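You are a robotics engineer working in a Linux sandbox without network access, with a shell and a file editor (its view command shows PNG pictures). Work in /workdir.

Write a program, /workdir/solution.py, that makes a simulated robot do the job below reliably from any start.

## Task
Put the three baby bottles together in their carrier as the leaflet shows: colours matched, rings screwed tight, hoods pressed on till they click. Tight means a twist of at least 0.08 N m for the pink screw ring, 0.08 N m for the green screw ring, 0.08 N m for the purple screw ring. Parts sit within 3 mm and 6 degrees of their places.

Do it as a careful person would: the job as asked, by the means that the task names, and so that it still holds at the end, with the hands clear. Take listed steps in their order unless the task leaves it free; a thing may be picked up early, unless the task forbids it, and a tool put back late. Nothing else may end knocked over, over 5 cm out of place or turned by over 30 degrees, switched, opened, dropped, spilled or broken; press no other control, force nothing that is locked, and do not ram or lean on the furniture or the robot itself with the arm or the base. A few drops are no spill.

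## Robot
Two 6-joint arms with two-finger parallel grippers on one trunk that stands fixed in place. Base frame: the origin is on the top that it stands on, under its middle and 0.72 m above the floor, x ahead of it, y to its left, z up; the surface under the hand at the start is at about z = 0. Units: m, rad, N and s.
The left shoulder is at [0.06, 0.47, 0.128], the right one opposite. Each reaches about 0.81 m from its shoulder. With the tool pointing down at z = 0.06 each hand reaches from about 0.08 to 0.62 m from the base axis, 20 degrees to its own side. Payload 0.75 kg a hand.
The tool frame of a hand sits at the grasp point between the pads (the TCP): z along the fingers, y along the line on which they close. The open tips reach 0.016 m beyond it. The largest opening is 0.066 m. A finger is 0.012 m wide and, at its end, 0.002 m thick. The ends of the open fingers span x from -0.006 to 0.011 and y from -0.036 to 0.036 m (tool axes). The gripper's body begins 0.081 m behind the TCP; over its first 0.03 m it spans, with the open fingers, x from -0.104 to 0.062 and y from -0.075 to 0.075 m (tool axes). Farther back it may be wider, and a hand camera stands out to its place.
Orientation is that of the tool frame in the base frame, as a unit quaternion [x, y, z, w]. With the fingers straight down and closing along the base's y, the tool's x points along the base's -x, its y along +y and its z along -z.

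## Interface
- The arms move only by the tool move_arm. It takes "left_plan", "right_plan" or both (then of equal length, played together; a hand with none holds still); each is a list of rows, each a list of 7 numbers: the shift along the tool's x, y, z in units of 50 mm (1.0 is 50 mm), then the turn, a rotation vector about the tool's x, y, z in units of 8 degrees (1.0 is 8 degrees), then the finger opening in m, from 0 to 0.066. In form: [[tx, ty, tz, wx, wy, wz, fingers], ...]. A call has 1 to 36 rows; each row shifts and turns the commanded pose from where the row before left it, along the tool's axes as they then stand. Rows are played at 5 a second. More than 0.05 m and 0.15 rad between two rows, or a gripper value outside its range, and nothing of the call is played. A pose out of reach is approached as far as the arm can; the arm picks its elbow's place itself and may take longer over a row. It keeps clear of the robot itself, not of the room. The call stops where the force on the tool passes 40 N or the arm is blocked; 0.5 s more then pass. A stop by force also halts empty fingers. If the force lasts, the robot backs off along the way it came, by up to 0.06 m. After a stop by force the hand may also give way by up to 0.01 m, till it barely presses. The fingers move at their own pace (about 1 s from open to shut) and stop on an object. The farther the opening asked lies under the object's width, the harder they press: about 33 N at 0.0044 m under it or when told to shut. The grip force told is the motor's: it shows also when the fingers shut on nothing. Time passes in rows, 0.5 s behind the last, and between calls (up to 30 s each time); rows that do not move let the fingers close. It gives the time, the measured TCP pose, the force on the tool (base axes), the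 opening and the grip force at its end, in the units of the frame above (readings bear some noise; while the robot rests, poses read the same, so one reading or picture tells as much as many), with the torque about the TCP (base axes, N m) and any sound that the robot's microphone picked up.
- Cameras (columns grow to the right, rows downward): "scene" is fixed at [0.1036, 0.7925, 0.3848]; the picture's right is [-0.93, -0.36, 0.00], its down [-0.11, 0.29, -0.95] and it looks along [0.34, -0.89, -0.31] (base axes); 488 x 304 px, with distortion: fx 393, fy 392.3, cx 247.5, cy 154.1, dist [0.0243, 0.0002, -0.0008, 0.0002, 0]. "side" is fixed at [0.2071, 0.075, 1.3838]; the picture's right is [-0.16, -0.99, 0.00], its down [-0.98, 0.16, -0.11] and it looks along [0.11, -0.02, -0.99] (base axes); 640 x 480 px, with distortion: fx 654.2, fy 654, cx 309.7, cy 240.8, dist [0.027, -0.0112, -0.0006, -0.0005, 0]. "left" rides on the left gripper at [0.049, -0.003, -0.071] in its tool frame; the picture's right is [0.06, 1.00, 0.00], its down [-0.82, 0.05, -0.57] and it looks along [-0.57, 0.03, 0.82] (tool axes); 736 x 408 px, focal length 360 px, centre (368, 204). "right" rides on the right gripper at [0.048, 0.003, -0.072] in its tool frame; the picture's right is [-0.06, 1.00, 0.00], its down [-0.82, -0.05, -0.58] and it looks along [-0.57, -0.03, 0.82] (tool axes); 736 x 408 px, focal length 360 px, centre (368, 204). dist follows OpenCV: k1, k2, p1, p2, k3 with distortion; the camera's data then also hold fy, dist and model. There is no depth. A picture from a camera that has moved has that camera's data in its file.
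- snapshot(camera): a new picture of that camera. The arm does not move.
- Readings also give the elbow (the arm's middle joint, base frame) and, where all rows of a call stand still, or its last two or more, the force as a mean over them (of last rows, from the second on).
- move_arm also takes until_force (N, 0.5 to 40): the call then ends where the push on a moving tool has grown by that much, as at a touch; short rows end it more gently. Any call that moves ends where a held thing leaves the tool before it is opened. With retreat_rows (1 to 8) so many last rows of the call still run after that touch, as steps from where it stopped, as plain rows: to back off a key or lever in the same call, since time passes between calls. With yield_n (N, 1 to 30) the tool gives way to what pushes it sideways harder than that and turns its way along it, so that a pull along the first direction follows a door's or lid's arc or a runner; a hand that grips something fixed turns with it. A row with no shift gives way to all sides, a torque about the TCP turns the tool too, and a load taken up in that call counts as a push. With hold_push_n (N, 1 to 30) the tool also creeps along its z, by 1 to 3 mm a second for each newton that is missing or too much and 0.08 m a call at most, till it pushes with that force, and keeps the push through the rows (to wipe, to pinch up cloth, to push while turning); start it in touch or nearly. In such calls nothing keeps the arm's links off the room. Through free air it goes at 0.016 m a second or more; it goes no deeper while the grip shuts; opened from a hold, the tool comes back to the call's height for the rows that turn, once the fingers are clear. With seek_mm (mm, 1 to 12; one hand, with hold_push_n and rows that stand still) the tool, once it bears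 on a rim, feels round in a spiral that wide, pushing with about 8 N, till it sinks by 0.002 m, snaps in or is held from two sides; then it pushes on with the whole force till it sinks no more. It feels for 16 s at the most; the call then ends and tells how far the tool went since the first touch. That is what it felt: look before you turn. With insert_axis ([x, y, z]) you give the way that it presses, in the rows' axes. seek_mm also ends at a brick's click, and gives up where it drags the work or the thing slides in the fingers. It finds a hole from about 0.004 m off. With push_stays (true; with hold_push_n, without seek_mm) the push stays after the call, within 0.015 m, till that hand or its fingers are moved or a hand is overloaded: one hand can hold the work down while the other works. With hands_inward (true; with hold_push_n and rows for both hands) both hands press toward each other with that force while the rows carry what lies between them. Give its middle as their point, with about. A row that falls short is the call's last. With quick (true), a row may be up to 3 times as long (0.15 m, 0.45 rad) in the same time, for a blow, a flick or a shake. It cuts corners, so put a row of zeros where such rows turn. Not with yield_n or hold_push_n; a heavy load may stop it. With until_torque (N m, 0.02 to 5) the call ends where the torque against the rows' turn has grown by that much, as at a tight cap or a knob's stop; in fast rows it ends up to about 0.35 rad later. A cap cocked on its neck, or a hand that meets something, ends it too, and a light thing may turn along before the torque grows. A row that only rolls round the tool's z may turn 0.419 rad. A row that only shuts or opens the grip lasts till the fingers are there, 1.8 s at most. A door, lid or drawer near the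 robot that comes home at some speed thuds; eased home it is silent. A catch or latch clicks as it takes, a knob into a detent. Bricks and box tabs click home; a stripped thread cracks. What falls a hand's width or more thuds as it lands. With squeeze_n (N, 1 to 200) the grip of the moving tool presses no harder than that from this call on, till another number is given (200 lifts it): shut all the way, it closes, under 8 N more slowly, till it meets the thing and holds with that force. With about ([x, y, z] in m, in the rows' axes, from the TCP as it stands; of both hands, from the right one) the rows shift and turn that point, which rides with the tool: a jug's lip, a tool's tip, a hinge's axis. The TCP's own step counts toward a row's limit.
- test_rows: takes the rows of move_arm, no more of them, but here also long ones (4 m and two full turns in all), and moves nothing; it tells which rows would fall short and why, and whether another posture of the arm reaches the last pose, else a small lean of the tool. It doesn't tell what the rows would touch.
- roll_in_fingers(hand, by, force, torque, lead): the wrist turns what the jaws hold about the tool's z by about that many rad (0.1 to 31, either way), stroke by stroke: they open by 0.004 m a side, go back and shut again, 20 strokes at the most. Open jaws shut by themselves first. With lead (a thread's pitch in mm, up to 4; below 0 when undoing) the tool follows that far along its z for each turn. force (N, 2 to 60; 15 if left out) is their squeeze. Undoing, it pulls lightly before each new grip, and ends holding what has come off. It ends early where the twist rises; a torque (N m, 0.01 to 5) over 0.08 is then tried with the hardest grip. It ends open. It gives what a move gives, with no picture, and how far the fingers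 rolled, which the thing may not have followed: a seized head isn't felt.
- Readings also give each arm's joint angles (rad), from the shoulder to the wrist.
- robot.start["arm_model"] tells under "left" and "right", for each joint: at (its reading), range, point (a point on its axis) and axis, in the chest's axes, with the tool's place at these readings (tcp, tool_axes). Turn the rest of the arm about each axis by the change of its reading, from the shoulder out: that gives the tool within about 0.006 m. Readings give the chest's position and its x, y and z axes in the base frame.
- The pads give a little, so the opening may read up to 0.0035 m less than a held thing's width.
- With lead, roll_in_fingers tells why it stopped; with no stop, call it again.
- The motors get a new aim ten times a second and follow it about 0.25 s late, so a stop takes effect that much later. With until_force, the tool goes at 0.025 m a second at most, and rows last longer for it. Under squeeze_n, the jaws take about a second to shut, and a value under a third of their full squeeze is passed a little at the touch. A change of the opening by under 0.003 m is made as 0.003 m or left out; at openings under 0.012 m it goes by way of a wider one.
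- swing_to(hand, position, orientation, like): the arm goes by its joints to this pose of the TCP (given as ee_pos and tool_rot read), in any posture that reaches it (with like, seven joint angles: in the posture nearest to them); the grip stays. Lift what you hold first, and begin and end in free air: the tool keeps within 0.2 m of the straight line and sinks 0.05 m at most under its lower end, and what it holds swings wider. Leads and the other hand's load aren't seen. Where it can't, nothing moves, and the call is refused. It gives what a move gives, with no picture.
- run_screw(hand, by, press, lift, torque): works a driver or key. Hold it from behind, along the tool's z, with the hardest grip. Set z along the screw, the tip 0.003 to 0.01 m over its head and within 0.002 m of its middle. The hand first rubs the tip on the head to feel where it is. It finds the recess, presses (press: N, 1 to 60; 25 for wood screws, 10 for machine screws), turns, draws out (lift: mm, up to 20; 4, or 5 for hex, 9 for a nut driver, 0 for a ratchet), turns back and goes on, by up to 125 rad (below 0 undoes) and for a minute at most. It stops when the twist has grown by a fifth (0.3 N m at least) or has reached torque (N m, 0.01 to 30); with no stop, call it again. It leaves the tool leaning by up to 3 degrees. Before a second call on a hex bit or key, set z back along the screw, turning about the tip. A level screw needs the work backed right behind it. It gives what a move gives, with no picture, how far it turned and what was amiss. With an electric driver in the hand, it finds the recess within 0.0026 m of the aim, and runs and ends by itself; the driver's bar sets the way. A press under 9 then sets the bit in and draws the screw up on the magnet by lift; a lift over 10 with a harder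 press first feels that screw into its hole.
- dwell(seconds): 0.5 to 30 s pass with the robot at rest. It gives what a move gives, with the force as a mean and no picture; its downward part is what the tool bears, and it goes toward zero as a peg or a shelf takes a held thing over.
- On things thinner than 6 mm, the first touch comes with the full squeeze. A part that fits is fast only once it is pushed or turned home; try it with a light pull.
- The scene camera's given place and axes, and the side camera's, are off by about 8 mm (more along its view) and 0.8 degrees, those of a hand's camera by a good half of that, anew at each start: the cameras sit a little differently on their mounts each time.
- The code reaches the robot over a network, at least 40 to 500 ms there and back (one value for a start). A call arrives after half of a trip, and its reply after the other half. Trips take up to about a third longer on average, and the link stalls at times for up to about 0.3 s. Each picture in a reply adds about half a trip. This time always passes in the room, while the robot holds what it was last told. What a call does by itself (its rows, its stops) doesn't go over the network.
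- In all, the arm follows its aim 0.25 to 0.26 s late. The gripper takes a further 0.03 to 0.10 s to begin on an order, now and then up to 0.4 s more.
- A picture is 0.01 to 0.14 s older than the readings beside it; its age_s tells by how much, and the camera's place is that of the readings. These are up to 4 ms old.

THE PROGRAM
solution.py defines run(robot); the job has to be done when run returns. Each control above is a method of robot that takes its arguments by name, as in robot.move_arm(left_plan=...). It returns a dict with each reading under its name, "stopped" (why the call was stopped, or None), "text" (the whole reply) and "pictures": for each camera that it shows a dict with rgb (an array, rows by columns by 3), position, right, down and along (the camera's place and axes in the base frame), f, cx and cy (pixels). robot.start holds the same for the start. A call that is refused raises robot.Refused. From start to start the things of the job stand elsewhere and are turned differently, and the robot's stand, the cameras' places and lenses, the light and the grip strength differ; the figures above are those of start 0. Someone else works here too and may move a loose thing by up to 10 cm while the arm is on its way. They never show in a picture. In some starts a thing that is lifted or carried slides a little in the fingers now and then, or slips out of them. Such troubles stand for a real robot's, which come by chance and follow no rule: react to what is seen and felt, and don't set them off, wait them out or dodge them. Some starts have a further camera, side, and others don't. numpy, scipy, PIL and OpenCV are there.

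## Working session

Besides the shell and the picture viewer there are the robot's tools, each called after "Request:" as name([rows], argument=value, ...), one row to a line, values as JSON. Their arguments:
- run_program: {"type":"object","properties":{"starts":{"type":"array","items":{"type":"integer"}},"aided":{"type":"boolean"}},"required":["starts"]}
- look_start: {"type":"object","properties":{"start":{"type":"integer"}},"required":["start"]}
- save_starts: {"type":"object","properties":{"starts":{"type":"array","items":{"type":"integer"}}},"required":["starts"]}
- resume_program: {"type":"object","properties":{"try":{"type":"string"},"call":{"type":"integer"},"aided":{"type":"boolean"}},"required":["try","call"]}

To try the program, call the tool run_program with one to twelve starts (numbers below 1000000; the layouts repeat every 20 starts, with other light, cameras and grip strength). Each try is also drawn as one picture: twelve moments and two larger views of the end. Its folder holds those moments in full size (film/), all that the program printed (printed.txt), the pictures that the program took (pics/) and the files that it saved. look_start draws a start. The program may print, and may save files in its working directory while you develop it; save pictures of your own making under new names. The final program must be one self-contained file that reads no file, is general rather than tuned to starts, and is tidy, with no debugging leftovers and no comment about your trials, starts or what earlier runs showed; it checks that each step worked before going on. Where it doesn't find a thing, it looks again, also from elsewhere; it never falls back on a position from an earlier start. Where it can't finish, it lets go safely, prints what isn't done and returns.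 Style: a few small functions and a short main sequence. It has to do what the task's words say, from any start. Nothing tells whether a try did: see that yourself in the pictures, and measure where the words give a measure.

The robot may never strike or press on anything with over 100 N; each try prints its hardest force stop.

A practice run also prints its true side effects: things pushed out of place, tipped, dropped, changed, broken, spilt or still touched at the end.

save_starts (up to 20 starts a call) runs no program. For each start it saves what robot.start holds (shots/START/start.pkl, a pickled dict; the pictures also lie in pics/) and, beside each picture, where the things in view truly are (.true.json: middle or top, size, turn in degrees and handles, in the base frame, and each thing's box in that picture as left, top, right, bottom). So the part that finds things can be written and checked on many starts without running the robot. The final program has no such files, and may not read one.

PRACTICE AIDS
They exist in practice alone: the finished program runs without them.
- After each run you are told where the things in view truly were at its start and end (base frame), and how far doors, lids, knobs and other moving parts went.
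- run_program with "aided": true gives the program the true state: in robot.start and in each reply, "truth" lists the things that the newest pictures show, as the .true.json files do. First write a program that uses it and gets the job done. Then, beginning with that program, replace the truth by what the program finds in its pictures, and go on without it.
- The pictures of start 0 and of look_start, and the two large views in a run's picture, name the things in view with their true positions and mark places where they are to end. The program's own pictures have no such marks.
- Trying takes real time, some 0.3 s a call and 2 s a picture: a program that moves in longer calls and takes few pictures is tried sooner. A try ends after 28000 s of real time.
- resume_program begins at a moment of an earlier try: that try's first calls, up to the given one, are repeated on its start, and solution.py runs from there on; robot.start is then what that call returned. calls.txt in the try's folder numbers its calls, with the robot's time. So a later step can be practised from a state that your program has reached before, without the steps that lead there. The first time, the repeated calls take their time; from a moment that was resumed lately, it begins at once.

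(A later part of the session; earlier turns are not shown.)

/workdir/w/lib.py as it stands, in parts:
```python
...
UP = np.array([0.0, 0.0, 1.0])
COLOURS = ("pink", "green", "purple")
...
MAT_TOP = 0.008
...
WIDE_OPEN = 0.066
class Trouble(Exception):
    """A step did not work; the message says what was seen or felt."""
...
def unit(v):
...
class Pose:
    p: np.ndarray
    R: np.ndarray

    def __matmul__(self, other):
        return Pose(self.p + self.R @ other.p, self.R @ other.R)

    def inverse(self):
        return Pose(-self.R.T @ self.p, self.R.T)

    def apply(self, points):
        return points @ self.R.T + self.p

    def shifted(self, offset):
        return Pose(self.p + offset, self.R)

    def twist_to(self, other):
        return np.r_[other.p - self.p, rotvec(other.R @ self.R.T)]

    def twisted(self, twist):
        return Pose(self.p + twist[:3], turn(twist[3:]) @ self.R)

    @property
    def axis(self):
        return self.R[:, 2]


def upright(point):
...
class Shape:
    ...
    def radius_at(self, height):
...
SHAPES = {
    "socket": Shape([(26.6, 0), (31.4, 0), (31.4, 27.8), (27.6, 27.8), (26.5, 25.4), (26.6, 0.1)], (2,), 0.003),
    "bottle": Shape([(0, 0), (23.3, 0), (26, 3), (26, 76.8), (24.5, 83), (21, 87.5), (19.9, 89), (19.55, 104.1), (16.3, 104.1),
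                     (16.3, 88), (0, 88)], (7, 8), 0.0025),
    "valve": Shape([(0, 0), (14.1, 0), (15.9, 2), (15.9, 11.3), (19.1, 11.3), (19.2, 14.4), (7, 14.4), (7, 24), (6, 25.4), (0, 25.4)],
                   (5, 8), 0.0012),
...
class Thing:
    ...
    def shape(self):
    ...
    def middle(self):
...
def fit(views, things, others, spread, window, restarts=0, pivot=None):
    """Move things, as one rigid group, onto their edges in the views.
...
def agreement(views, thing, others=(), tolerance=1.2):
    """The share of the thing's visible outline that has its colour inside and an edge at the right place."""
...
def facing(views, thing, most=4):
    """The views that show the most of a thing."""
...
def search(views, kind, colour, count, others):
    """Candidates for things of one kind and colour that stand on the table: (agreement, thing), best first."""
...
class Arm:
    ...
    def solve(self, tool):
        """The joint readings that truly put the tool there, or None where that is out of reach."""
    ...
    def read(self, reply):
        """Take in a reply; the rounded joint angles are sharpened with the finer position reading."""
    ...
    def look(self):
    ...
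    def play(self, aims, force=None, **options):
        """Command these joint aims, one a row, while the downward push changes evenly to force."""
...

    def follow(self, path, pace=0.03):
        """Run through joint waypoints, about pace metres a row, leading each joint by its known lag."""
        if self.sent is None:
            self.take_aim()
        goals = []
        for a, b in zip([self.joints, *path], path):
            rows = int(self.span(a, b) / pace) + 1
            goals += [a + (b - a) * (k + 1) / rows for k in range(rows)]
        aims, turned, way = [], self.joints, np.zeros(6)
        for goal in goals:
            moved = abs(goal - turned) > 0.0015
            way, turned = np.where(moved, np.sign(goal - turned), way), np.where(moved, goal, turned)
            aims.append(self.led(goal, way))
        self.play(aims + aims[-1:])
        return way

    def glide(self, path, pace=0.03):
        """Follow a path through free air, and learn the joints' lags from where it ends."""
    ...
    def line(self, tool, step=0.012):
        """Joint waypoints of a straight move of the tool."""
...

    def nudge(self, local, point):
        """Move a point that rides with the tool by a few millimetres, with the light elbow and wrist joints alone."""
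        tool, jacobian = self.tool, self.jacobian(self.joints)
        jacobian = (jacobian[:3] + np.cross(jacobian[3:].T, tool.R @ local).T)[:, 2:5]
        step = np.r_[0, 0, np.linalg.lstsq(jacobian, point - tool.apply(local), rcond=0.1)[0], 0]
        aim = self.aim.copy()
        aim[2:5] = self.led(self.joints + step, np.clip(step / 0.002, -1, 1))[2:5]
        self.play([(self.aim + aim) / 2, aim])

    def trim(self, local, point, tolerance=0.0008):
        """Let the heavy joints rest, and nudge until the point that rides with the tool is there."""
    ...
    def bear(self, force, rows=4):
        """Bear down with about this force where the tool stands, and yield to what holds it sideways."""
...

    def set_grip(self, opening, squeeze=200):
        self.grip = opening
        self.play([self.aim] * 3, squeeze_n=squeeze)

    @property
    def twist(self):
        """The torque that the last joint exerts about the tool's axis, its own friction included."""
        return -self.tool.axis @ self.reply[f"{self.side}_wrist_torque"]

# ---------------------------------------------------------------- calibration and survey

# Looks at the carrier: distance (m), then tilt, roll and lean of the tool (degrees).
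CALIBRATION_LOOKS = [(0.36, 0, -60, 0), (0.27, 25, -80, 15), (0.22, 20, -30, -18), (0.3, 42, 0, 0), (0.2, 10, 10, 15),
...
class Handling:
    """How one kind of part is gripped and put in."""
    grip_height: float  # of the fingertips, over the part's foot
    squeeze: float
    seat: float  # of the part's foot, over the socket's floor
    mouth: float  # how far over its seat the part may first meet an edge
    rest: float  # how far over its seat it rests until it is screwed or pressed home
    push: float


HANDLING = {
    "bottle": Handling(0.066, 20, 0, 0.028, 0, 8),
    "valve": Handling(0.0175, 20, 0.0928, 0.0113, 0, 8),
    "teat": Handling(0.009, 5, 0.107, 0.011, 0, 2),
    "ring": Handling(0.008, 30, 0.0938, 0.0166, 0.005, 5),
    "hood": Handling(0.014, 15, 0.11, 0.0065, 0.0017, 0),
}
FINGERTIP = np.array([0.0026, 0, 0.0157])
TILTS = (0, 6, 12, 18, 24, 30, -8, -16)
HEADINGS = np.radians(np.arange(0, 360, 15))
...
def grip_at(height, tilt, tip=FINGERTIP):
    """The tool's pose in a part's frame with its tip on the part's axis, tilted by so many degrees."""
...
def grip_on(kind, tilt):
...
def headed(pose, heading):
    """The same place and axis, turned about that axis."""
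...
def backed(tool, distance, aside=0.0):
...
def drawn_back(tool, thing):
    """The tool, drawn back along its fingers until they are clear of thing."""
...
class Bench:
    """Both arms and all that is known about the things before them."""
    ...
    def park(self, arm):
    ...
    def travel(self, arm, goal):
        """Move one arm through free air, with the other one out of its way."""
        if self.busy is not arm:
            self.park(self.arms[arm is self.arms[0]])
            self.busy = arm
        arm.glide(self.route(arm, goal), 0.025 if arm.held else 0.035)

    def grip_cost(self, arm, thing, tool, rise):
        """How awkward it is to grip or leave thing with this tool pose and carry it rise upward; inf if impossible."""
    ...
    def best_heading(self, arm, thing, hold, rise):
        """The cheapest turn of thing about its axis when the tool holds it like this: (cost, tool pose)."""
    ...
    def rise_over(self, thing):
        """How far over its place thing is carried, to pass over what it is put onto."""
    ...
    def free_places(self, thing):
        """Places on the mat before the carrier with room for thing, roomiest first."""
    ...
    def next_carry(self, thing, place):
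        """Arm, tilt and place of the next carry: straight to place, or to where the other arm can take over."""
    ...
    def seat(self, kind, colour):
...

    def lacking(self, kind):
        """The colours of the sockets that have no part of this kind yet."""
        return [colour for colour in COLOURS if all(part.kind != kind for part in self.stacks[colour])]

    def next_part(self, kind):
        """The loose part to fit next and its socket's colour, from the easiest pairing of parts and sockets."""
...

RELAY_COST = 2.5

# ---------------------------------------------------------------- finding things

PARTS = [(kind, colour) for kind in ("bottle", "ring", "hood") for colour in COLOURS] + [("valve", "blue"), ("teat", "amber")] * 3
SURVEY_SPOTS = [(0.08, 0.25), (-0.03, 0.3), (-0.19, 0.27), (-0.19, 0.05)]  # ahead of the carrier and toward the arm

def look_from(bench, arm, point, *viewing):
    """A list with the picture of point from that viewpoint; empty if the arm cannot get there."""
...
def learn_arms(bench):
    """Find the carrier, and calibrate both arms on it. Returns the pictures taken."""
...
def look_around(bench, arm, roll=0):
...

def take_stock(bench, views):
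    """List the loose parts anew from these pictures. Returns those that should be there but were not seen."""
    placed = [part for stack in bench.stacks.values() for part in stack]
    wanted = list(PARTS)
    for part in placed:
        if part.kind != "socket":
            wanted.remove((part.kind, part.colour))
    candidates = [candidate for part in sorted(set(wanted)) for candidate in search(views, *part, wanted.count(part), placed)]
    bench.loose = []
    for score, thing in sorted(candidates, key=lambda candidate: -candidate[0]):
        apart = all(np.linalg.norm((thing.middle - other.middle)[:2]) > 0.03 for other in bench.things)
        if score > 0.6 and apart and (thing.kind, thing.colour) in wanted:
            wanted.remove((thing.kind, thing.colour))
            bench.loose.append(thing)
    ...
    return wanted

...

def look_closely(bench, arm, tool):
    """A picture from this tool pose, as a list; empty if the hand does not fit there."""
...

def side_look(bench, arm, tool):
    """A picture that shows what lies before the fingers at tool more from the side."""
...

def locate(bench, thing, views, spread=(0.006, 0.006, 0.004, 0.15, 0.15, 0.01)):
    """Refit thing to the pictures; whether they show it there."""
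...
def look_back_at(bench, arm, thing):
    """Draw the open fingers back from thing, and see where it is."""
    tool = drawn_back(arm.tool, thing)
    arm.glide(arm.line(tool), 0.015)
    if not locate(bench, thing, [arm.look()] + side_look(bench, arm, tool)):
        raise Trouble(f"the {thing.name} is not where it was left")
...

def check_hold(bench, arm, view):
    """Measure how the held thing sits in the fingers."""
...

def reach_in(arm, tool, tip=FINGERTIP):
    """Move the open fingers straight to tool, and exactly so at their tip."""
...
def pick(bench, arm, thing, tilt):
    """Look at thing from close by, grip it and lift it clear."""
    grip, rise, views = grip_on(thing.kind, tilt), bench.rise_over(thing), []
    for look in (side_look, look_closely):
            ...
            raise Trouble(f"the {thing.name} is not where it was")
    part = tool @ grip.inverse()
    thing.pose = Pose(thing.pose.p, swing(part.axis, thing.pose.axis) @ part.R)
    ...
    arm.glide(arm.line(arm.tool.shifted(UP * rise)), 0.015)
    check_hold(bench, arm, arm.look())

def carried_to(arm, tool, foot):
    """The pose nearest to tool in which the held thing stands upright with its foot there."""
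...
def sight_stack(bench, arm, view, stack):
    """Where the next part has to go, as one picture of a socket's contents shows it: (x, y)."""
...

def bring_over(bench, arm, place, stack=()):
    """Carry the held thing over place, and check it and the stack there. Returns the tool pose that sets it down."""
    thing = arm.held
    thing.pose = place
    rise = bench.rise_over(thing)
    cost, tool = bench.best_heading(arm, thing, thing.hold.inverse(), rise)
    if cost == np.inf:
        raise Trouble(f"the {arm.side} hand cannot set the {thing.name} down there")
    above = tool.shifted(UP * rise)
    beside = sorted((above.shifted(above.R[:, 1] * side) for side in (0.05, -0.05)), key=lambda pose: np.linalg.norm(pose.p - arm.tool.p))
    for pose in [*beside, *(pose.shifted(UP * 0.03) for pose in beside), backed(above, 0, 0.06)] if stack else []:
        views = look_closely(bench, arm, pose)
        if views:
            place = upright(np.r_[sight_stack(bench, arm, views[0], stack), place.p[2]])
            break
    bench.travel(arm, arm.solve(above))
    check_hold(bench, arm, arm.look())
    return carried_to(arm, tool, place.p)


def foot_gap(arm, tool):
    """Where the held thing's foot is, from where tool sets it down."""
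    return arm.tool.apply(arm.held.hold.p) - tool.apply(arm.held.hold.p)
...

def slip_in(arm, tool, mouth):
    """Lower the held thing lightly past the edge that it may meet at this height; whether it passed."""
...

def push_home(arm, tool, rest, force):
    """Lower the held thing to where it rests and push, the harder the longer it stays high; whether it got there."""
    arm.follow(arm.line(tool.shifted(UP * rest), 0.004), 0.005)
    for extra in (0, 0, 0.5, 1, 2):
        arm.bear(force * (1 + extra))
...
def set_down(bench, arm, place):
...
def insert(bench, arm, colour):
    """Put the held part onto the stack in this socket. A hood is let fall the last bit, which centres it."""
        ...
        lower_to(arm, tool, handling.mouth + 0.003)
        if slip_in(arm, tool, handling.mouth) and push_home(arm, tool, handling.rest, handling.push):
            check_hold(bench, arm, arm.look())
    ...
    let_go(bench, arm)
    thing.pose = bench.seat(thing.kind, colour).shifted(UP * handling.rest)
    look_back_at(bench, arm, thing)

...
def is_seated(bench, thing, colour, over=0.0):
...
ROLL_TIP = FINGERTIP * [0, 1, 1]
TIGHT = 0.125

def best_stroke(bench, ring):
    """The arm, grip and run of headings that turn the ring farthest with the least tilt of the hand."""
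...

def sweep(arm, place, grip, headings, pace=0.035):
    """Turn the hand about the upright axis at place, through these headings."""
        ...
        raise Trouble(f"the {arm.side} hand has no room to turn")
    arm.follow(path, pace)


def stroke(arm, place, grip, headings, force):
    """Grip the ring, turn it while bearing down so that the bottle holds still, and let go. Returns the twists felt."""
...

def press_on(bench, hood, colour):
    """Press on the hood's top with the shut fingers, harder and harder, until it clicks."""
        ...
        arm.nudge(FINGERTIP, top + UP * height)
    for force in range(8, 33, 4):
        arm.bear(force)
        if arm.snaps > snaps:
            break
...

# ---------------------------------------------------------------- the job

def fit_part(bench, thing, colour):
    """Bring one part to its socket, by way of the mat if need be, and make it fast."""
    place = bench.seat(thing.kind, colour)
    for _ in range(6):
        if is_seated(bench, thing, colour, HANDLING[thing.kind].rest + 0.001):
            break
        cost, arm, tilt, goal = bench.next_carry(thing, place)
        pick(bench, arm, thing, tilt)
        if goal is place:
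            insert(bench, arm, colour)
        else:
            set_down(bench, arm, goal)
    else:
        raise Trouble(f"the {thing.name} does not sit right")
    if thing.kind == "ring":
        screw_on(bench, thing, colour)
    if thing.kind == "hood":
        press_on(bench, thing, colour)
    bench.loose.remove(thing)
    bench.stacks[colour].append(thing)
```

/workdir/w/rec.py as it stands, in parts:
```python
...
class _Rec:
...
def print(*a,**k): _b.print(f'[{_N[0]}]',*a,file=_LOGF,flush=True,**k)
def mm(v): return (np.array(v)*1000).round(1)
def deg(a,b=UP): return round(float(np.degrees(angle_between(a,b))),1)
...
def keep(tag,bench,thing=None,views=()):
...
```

View /workdir/w/a.png

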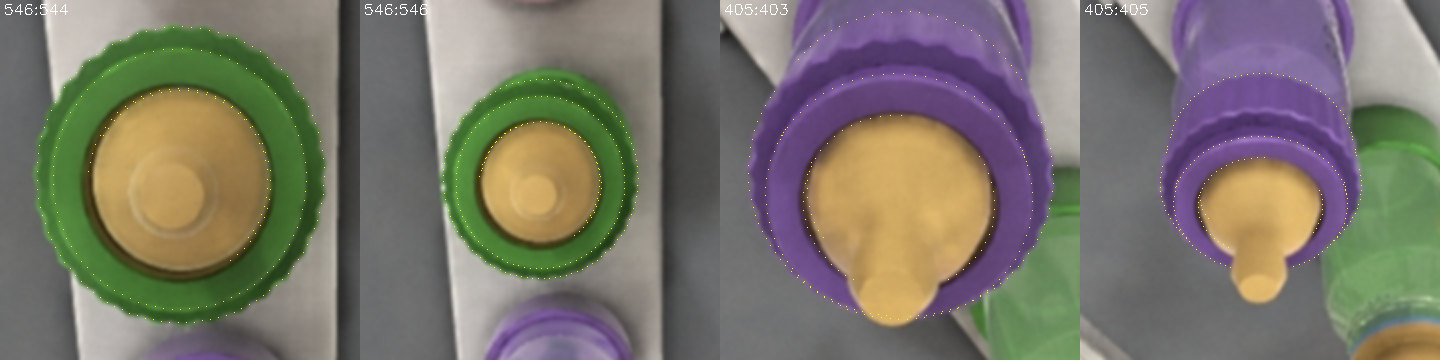

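```bash
cd /workdir/w; python3 - <<'E'
def sub(f,a,b,cnt=1):
    s=open(f).read(); assert s.count(a)>=1,(f,a); open(f,'w').write(s.replace(a,b) if cnt==0 else s.replace(a,b,cnt))
def between(f,a,b,new):
    s=open(f).read(); i=s.index(a); j=s.index(b,i) if b else len(s); open(f,'w').write(s[:i]+new+s[j:])
f='src/30_arm.py'
between(f,'    def set_grip','    @property\n    def twist','''    def set_grip(self, opening, squeeze=200):
        """Open or shut the fingers, and wait until they are there or have stopped."""
        self.grip, before = opening, np.inf
        self.play([self.aim], squeeze_n=squeeze)
        while abs(self.opening - before) > 0.0005 and abs(self.opening - opening) > 0.002:
            before = self.opening
            self.wait(0.5)

    def wait(self, seconds):
        self.read(self.robot.dwell(seconds=seconds))

''')
f='src/50_plan.py'
between(f,'    mouth: float','FINGERTIP =','''    mouth: float  # how far over its seat the part may first meet an edge
    inside: float  # how far over its seat it has passed every edge
    rest: float  # how far over its seat it rests until it is screwed or pressed home
    push: float


HANDLING = {
    "bottle": Handling(0.066, 20, 0, 0.028, 0.024, 0, 8),
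    "valve": Handling(0.0175, 20, 0.0928, 0.0113, 0.0075, 0, 8),
    "teat": Handling(0.009, 5, 0.107, 0.011, 0.007, 0, 2),
    "ring": Handling(0.008, 30, 0.0938, 0.0166, 0.008, 0.0045, 5),
    "hood": Handling(0.014, 15, 0.11, 0.0065, 0, 0.0017, 0),
}
''')
sub(f,'''        if self.busy is not arm:
''','''        if goal is None:
            raise Trouble(f"the {arm.side} hand cannot get there")
        if self.busy is not arm:
''')
sub(f,'''    def lacking(self, kind):''','''    def next_on(self, colour):
        """The part that this socket takes next, as it rests there before it is made fast; None if all are in."""
        for kind, handling in HANDLING.items():
            if colour in self.lacking(kind):
                return Thing(kind, OWN_COLOURS.get(kind, colour), self.seat(kind, colour).shifted(UP * handling.rest))
        return None

    def lacking(self, kind):''')
sub(f,'''FINGERTIP = np''','''OWN_COLOURS = {"valve": "blue", "teat": "amber"}
RELAY_COST = 2.5
FINGERTIP = np''')
sub(f,'''

RELAY_COST = 2.5
''','')
s=open(f).read()
if not s.endswith('\n'): open(f,'a').write('\n')
f='src/60_skills.py'
sub(f,'''PARTS = [(kind, colour) for kind in ("bottle", "ring", "hood") for colour in COLOURS] + [("valve", "blue"), ("teat", "amber")] * 3
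''','')
between(f,'def take_stock','def look_closely','''def on_stacks(bench, views):
    """Candidates for parts that lie on a stack without having been made fast: (agreement, thing)."""
    found = []
    for thing in filter(None, map(bench.next_on, COLOURS)):
        best = facing(views, thing)
        if best:
            fit(best, [thing], bench.things, (0.004, 0.004, 0.006, 0.15, 0.15, 0.01), 16, 8)
            found.append((agreement(best, thing, bench.things, 1.6), thing))
            print("on stack", thing.name, round(found[-1][0], 2), mm(thing.pose.p))  # dbg
    return found


def take_stock(bench, views):
    """List the loose parts anew from these pictures."""
    bench.loose = []
    wanted = [(kind, OWN_COLOURS.get(kind, colour)) for kind in HANDLING for colour in bench.lacking(kind)]
    candidates = [candidate for part in sorted(set(wanted)) for candidate in search(views, *part, wanted.count(part), bench.things)]
    for score, thing in sorted(candidates + on_stacks(bench, views), key=lambda candidate: -candidate[0]):
        apart = all(np.linalg.norm(thing.middle - other.middle) > 0.03 for other in bench.loose)
        if score > 0.6 and apart and (thing.kind, thing.colour) in wanted:
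            wanted.remove((thing.kind, thing.colour))
            bench.loose.append(thing)
            print("found", thing.name, round(score, 2), mm(thing.middle), deg(thing.pose.axis))  # dbg
    bench.floor = MAT_TOP
    print("missing", wanted)  # dbg
    keep("stock", bench, None, views)  # dbg


def look_again(bench, roll):
    """Survey the table and the stacks anew, keeping high enough to pass over whatever has moved."""
    views, bench.floor = [], MAT_TOP + SHAPES["bottle"].height
    for arm in sorted(bench.arms, key=lambda arm: arm is not bench.busy):
        views += look_around(bench, arm, roll) + look_from(bench, arm, np.r_[bench.carrier[:2], 0.02], 0.38, 0, roll, 0, 24)
        views += look_from(bench, arm, np.r_[bench.carrier[:2], 0.12], 0.24, 20, roll, -np.sign(arm.shoulder[1]) * 15)
    take_stock(bench, views)


''')
between(f,'def side_look','def locate','''def side_look(bench, arm, thing):
    """A slanting picture of thing from close by, as a list; empty if the hand finds no room for it."""
    for distance, tilt, roll in itertools.product((0.17, 0.21, 0.26), (16, 4), (0, 60, -60)):
        views = look_from(bench, arm, thing.middle, distance, tilt, roll, 0, 24)
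        if views:
            return views
    return []


''')
sub(f,'side_look(bench, arm, tool)','side_look(bench, arm, thing)')
sub(f,'''    tool = drawn_back(arm.tool, thing)
    arm.glide(arm.line(tool), 0.015)
''','''    arm.glide(arm.line(drawn_back(arm.tool, thing)), 0.015)
''')
f='src/70_handle.py'
between(f,'def check_hold','def reach_in','''def measure_hold(bench, arm):
    """Take a picture of how the held thing sits in the fingers; whether it shows there."""
    thing, view = arm.held, arm.look()
    if thing.kind == "teat":
        thing.squash = np.clip((arm.opening + 0.0007) / (2 * thing.shape.radius_at(HANDLING["teat"].grip_height)), 0.6, 1)
    thing.pose = view.tool @ thing.hold
    fit([view], [thing], bench.things, (0.003, 0.001, 0.004, 0.04, 0.12, 0.01), 20, 24, view.tool @ upright(FINGERTIP))
    score = agreement([view], thing, bench.things, 2.5)
    hold = view.tool.inverse() @ thing.pose
    print("  hold", thing.name, round(score, 2), mm(arm.opening), mm(hold.p - thing.hold.p), deg(hold.axis, thing.hold.axis))  # dbg
    keep("hold", bench, thing, [view])  # dbg
    if score >= 0.4:
        thing.hold = hold
    return score >= 0.4


def check_hold(bench, arm):
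    if arm.opening < SHUT or not measure_hold(bench, arm):
        raise Trouble(f"the {arm.held.name} does not sit in the {arm.side} hand")


''')
between(f,'    grip, rise, views = grip_on','    part = tool @ grip.inverse()','''    grip, rise, views = grip_on(thing.kind, tilt), bench.rise_over(thing), side_look(bench, arm, thing)
    if not (views and locate(bench, thing, views)):
        raise Trouble(f"the {thing.name} is not where it was")
    cost, tool = bench.best_heading(arm, thing, grip, rise)
    bench.travel(arm, arm.solve(drawn_back(tool, thing)) if cost < np.inf else None)
    if not locate(bench, thing, views + [arm.look()]):
        raise Trouble(f"the {thing.name} is not where it was")
''')
sub(f,'check_hold(bench, arm, arm.look())','check_hold(bench, arm)',0)
between(f,'def bring_over','def foot_gap','''def bring_over(bench, arm, place, stack=()):
    """Carry the held thing over place, by way of a look at the stack there. Returns the tool pose that sets it down."""
    thing = arm.held
    thing.pose = place
    rise = bench.rise_over(thing)
    cost, tool = bench.best_heading(arm, thing, thing.hold.inverse(), rise)
    if cost == np.inf:
        raise Trouble(f"the {arm.side} hand cannot set the {thing.name} down there")
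    above = tool.shifted(UP * rise)
    beside = sorted((above.shifted(above.R[:, 1] * side) for side in (0.05, -0.05)), key=lambda pose: np.linalg.norm(pose.p - arm.tool.p))
    for pose in [*beside, *(pose.shifted(UP * 0.03) for pose in beside), backed(above, 0, 0.06)] if stack else []:
        views = look_closely(bench, arm, pose)
        if views:
            place = upright(np.r_[sight_stack(bench, arm, views[0], stack), place.p[2]])
            break
    bench.travel(arm, arm.solve(above))
    if not measure_hold(bench, arm) and stack:
        raise Trouble(f"the {thing.name} does not sit in the {arm.side} hand")
    return carried_to(arm, tool, place.p)


''')
between(f,'def slip_in','def push_home','''def sink(arm, tool, inside):
    """Lower the held thing in light steps until it is inside or meets an edge; whether it is inside."""
    stalls, height = 0, foot_gap(arm, tool)[2]
    while height > inside and stalls < 3:
        arm.nudge(arm.held.hold.p, tool.apply(arm.held.hold.p) + UP * (height - 0.0035 - 0.0005 * stalls))
        stalls = 0 if foot_gap(arm, tool)[2] < height - 0.001 else stalls + 1
        height = min(height, foot_gap(arm, tool)[2])
        print("    peck", mm(foot_gap(arm, tool)))  # dbg
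    return height <= inside


def feel_in(arm, tool, inside):
    """Sink the held thing; where it meets an edge, lift it a little and try on the other side of the middle."""
    aside = np.zeros(3)
    for _ in range(3):
        if sink(arm, tool.shifted(aside), inside):
            return True
        gap = foot_gap(arm, tool)
        aside = -0.0005 * unit(gap * [1, 1, 0])
        arm.trim(arm.held.hold.p, tool.apply(arm.held.hold.p) + aside + UP * (gap[2] + 0.003))
    return False


''')
sub(f,'slip_in(arm, tool, handling.mouth)','feel_in(arm, tool, handling.inside)')
sub(f,'''    arm.follow(arm.line(tool.shifted(UP * rest), 0.004), 0.005)
''','''    if foot_gap(arm, tool)[2] > rest + 0.004:
        arm.follow(arm.line(tool.shifted(UP * rest), 0.004), 0.005)
''')
sub(f,'''    thing.pose = bench.seat(thing.kind, colour).shifted(UP * handling.rest)
''','''    thing.pose = bench.next_on(colour).pose
''')
between(f,'def best_stroke','def sweep','''def best_stroke(bench, ring, teat):
    """The arm, grip and run of headings that turn the ring farthest with the least tilt of the hand."""
    options = []
    for arm, tilt in itertools.product(bench.arms, (0, 6, 9, 12, 15, 18)):
        grip = grip_at(0.012, tilt, ROLL_TIP)
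        ahead = np.arctan2(*(ring.pose.p - arm.shoulder)[1::-1])
        for half in range(135 if tilt == 0 else 60, 29, -15):
            headings = ahead + np.radians(np.arange(half, -half - 1, -15))
            tools = [headed(ring.pose, heading) @ grip for heading in headings]
            if all(bench.grip_cost(arm, ring, tool, 0) < np.inf and arm.solve(drawn_back(tool, teat)) is not None for tool in tools):
                options.append((half - 5 * tilt, arm, grip, headings))
                break
    if not options:
        raise Trouble(f"no hand can turn the {ring.name}")
    return max(options, key=lambda option: option[0])[1:]


''')
between(f,'def stroke','def press_on','''def is_tight(twists):
    return len(twists) >= 3 and np.mean(twists[-3:]) > TIGHT and min(twists[-3:]) > 0.08


def stroke(arm, place, grip, headings, force, friction):
    """Grip the ring, turn it while bearing down so that the bottle holds still, and let go. Returns the twists felt."""
    tip, twists = (place @ grip).apply(ROLL_TIP), []
    arm.trim(ROLL_TIP, tip, 0.0012)
    arm.set_grip(0, HANDLING["ring"].squeeze)
    if arm.opening < 0.04:
        raise Trouble("the ring is not between the fingers")
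    arm.bear(force)
    for part in np.array_split(headings[1:], max(len(headings) // 3, 4)):
        sweep(arm, place.shifted(UP * (arm.tool.apply(ROLL_TIP) - tip)[2]), grip, part, 0.025)
        twists.append(arm.twist - friction)
        print("    turn", force, mm(arm.tool.apply(ROLL_TIP) - tip), round(twists[-1], 2), arm.reply[f"{arm.side}_contact_force"], mm(arm.opening))  # dbg
        if is_tight(twists) or arm.tool.apply(ROLL_TIP)[2] < tip[2] - 0.01:
            break
    arm.bear(0)
    arm.set_grip(WIDE_OPEN)
    return twists


def screw_on(bench, ring, colour):
    """Screw the ring down until the twist, less the wrist's own friction, is well over what counts as tight."""
    ring.pose, teat = upright(np.r_[ring.pose.p[:2], bench.seat("ring", colour).p[2]]), bench.stacks[colour][-1]
    arm, grip, headings = best_stroke(bench, ring, teat)
    print("SCREW", arm.side, deg(grip.axis, -UP), len(headings))  # dbg
    tool = headed(ring.pose, headings[-1]) @ grip
    bench.travel(arm, arm.solve(drawn_back(tool, teat)))
    arm.glide(arm.line(tool), 0.012)
    frictions, twists, turned = [], [], 0
    while turned < 22 and not is_tight(twists):
        sweep(arm, ring.pose, grip, headings[::-1])
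        frictions.append(-arm.twist)
        twists += stroke(arm, ring.pose, grip, headings, 14 if turned < 1 else 20 if turned < 14 else 28, np.mean(frictions))
        turned += headings[0] - headings[-1]
        print("  stroke", round(np.degrees(turned)), np.array(frictions))  # dbg
    look_back_at(bench, arm, ring)
    if not (is_seated(bench, ring, colour) and is_tight(twists)):
        raise Trouble(f"the {ring.name} does not get tight")


''')
sub(f,'''    for force in range(8, 33, 4):
        arm.bear(force)
''','''    for force in range(8, 33, 4):
        arm.play([arm.aim] * 3, force)
''')
sub(f,'''def measure_hold''','''SHUT = 0.005


def measure_hold''')
between(f,'# ---------------------------------------------------------------- the job',None,'')
s=open(f).read().rstrip('\n')+'\n'; open(f,'w').write(s)
open('src/80_job.py','w').write('''

# ---------------------------------------------------------------- the job

def fit_part(bench, thing, colour):
    """Bring one part to its socket, by way of the mat if need be, and make it fast."""
    place = bench.seat(thing.kind, colour)
    for _ in range(6):
        if is_seated(bench, thing, colour, HANDLING[thing.kind].rest + 0.001):
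            break
        cost, arm, tilt, goal = bench.next_carry(thing, place)
        print("CARRY", thing.name, "to", colour, arm.side, tilt, round(cost, 1), "direct" if goal is place else mm(goal.p))  # dbg
        pick(bench, arm, thing, tilt)
        if goal is place:
            insert(bench, arm, colour)
        else:
            set_down(bench, arm, goal)
    else:
        raise Trouble(f"the {thing.name} does not sit right")
    keep("step", bench)  # dbg
    if thing.kind == "ring":
        screw_on(bench, thing, colour)
    if thing.kind == "hood":
        press_on(bench, thing, colour)
    bench.loose.remove(thing)
    bench.stacks[colour].append(thing)


def free_hand(bench, arm):
    """Set down on the mat what the hand still holds, or else open it and draw it back."""
    arm.wait(1)
    if arm.held and arm.opening > SHUT:
        arm.withdraw(UP * 0.02)
        costs = [(bench.best_heading(arm, replace(arm.held, pose=place), arm.held.hold.inverse(), 0.027)[0], place)
                 for place in bench.free_places(arm.held)[:8]]
        set_down(bench, arm, min(costs, key=lambda option: option[0])[1])
    else:
        arm.held = None
        arm.set_grip(WIDE_OPEN)
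        arm.withdraw(-arm.tool.axis * 0.05)


def assemble(bench):
    """Fit the parts in the leaflet's order. After a step that did not work, free the hand and look at everything anew."""
    lost = False
    for attempt in range(16):
        try:
            if lost:
                free_hand(bench, bench.busy)
                look_again(bench, (0, 30, -30)[attempt % 3])
            for kind in HANDLING:
                while bench.lacking(kind):
                    keep("step", bench)  # dbg
                    fit_part(bench, *bench.next_part(kind))
            return
        except Trouble as trouble:
            print(f"Trying again, as {trouble}.")
            lost = True


def run(robot):
    robot = _Rec(robot)  # dbg
    bench = Bench(robot)
    try:
        take_stock(bench, learn_arms(bench))
        assemble(bench)
        for arm in bench.arms:
            bench.park(arm)
    except (Trouble, robot.Refused) as trouble:
        print(f"Giving up, as {trouble}.")
    except Exception: print(traceback.format_exc())  # dbg
    missing = [f"{kind} of the {colour} bottle" for kind in HANDLING for colour in bench.lacking(kind)]
    print("Not done: " + ", ".join(missing) if missing else "All three bottles are together.")
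''')
sub('src/30_arm.py','''    def nudge(self''','''    def withdraw(self, offset):
        """Shift the tool by offset, or as far that way as it can reach."""
        path = list(itertools.takewhile(lambda q: q is not None, (self.solve(self.tool.shifted(offset * k / 5)) for k in range(6))))
        if path:
            self.follow(path, 0.012)

    def nudge(self''')
sub('src/30_arm.py','''        self.play(aims + aims[-1:])''','''        self.play(aims + aims[-1:], force)''')
sub('src/30_arm.py','''    def follow(self, path, pace=0.03):''','''    def follow(self, path, pace=0.03, force=0):''')
sub('src/70_handle.py','''    arm.follow(path, pace)
''','''    arm.follow(path, pace, arm.force)
''')
sub('src/50_plan.py','''for part in self.stacks[colour])]''','''for part in self.stacks.get(colour, []))]''')
E
cat > build.sh <<'E'
#!/bin/bash
# ./build.sh dev [extra files]: src + recorder (+ experiment overriding run) ; no argument: final build
cd /workdir
if [ -z "$1" ]; then cat w/src/*.py | grep -v '# dbg$' > solution.py; else shift; (cat w/src/*.py w/rec.py; [ -n "$1" ] && cat "$@") > solution.py; fi
cat w/src/*.py | grep -v '# dbg$' > w/lib.py
python3 -m py_compile solution.py
E
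./build.sh dev; python3 -m pyflakes solution.py 2>/dev/null | head; tail -5 src/50_plan.py
```

```text
            raise Trouble(f"no {kind} for the {colours[0]} socket is to be seen")
        for (part, colour) in costs:
            costs[part, colour] -= 3 * RELAY_COST * (self.stacks[colour][0] in self.stack_under(part))
        pairings = [[pair for pair in zip(parts, order) if pair in costs] for order in itertools.permutations(colours)]
        return min(min(pairings, key=lambda pairs: (-len(pairs), sum(map(costs.get, pairs)))), key=costs.get)
```

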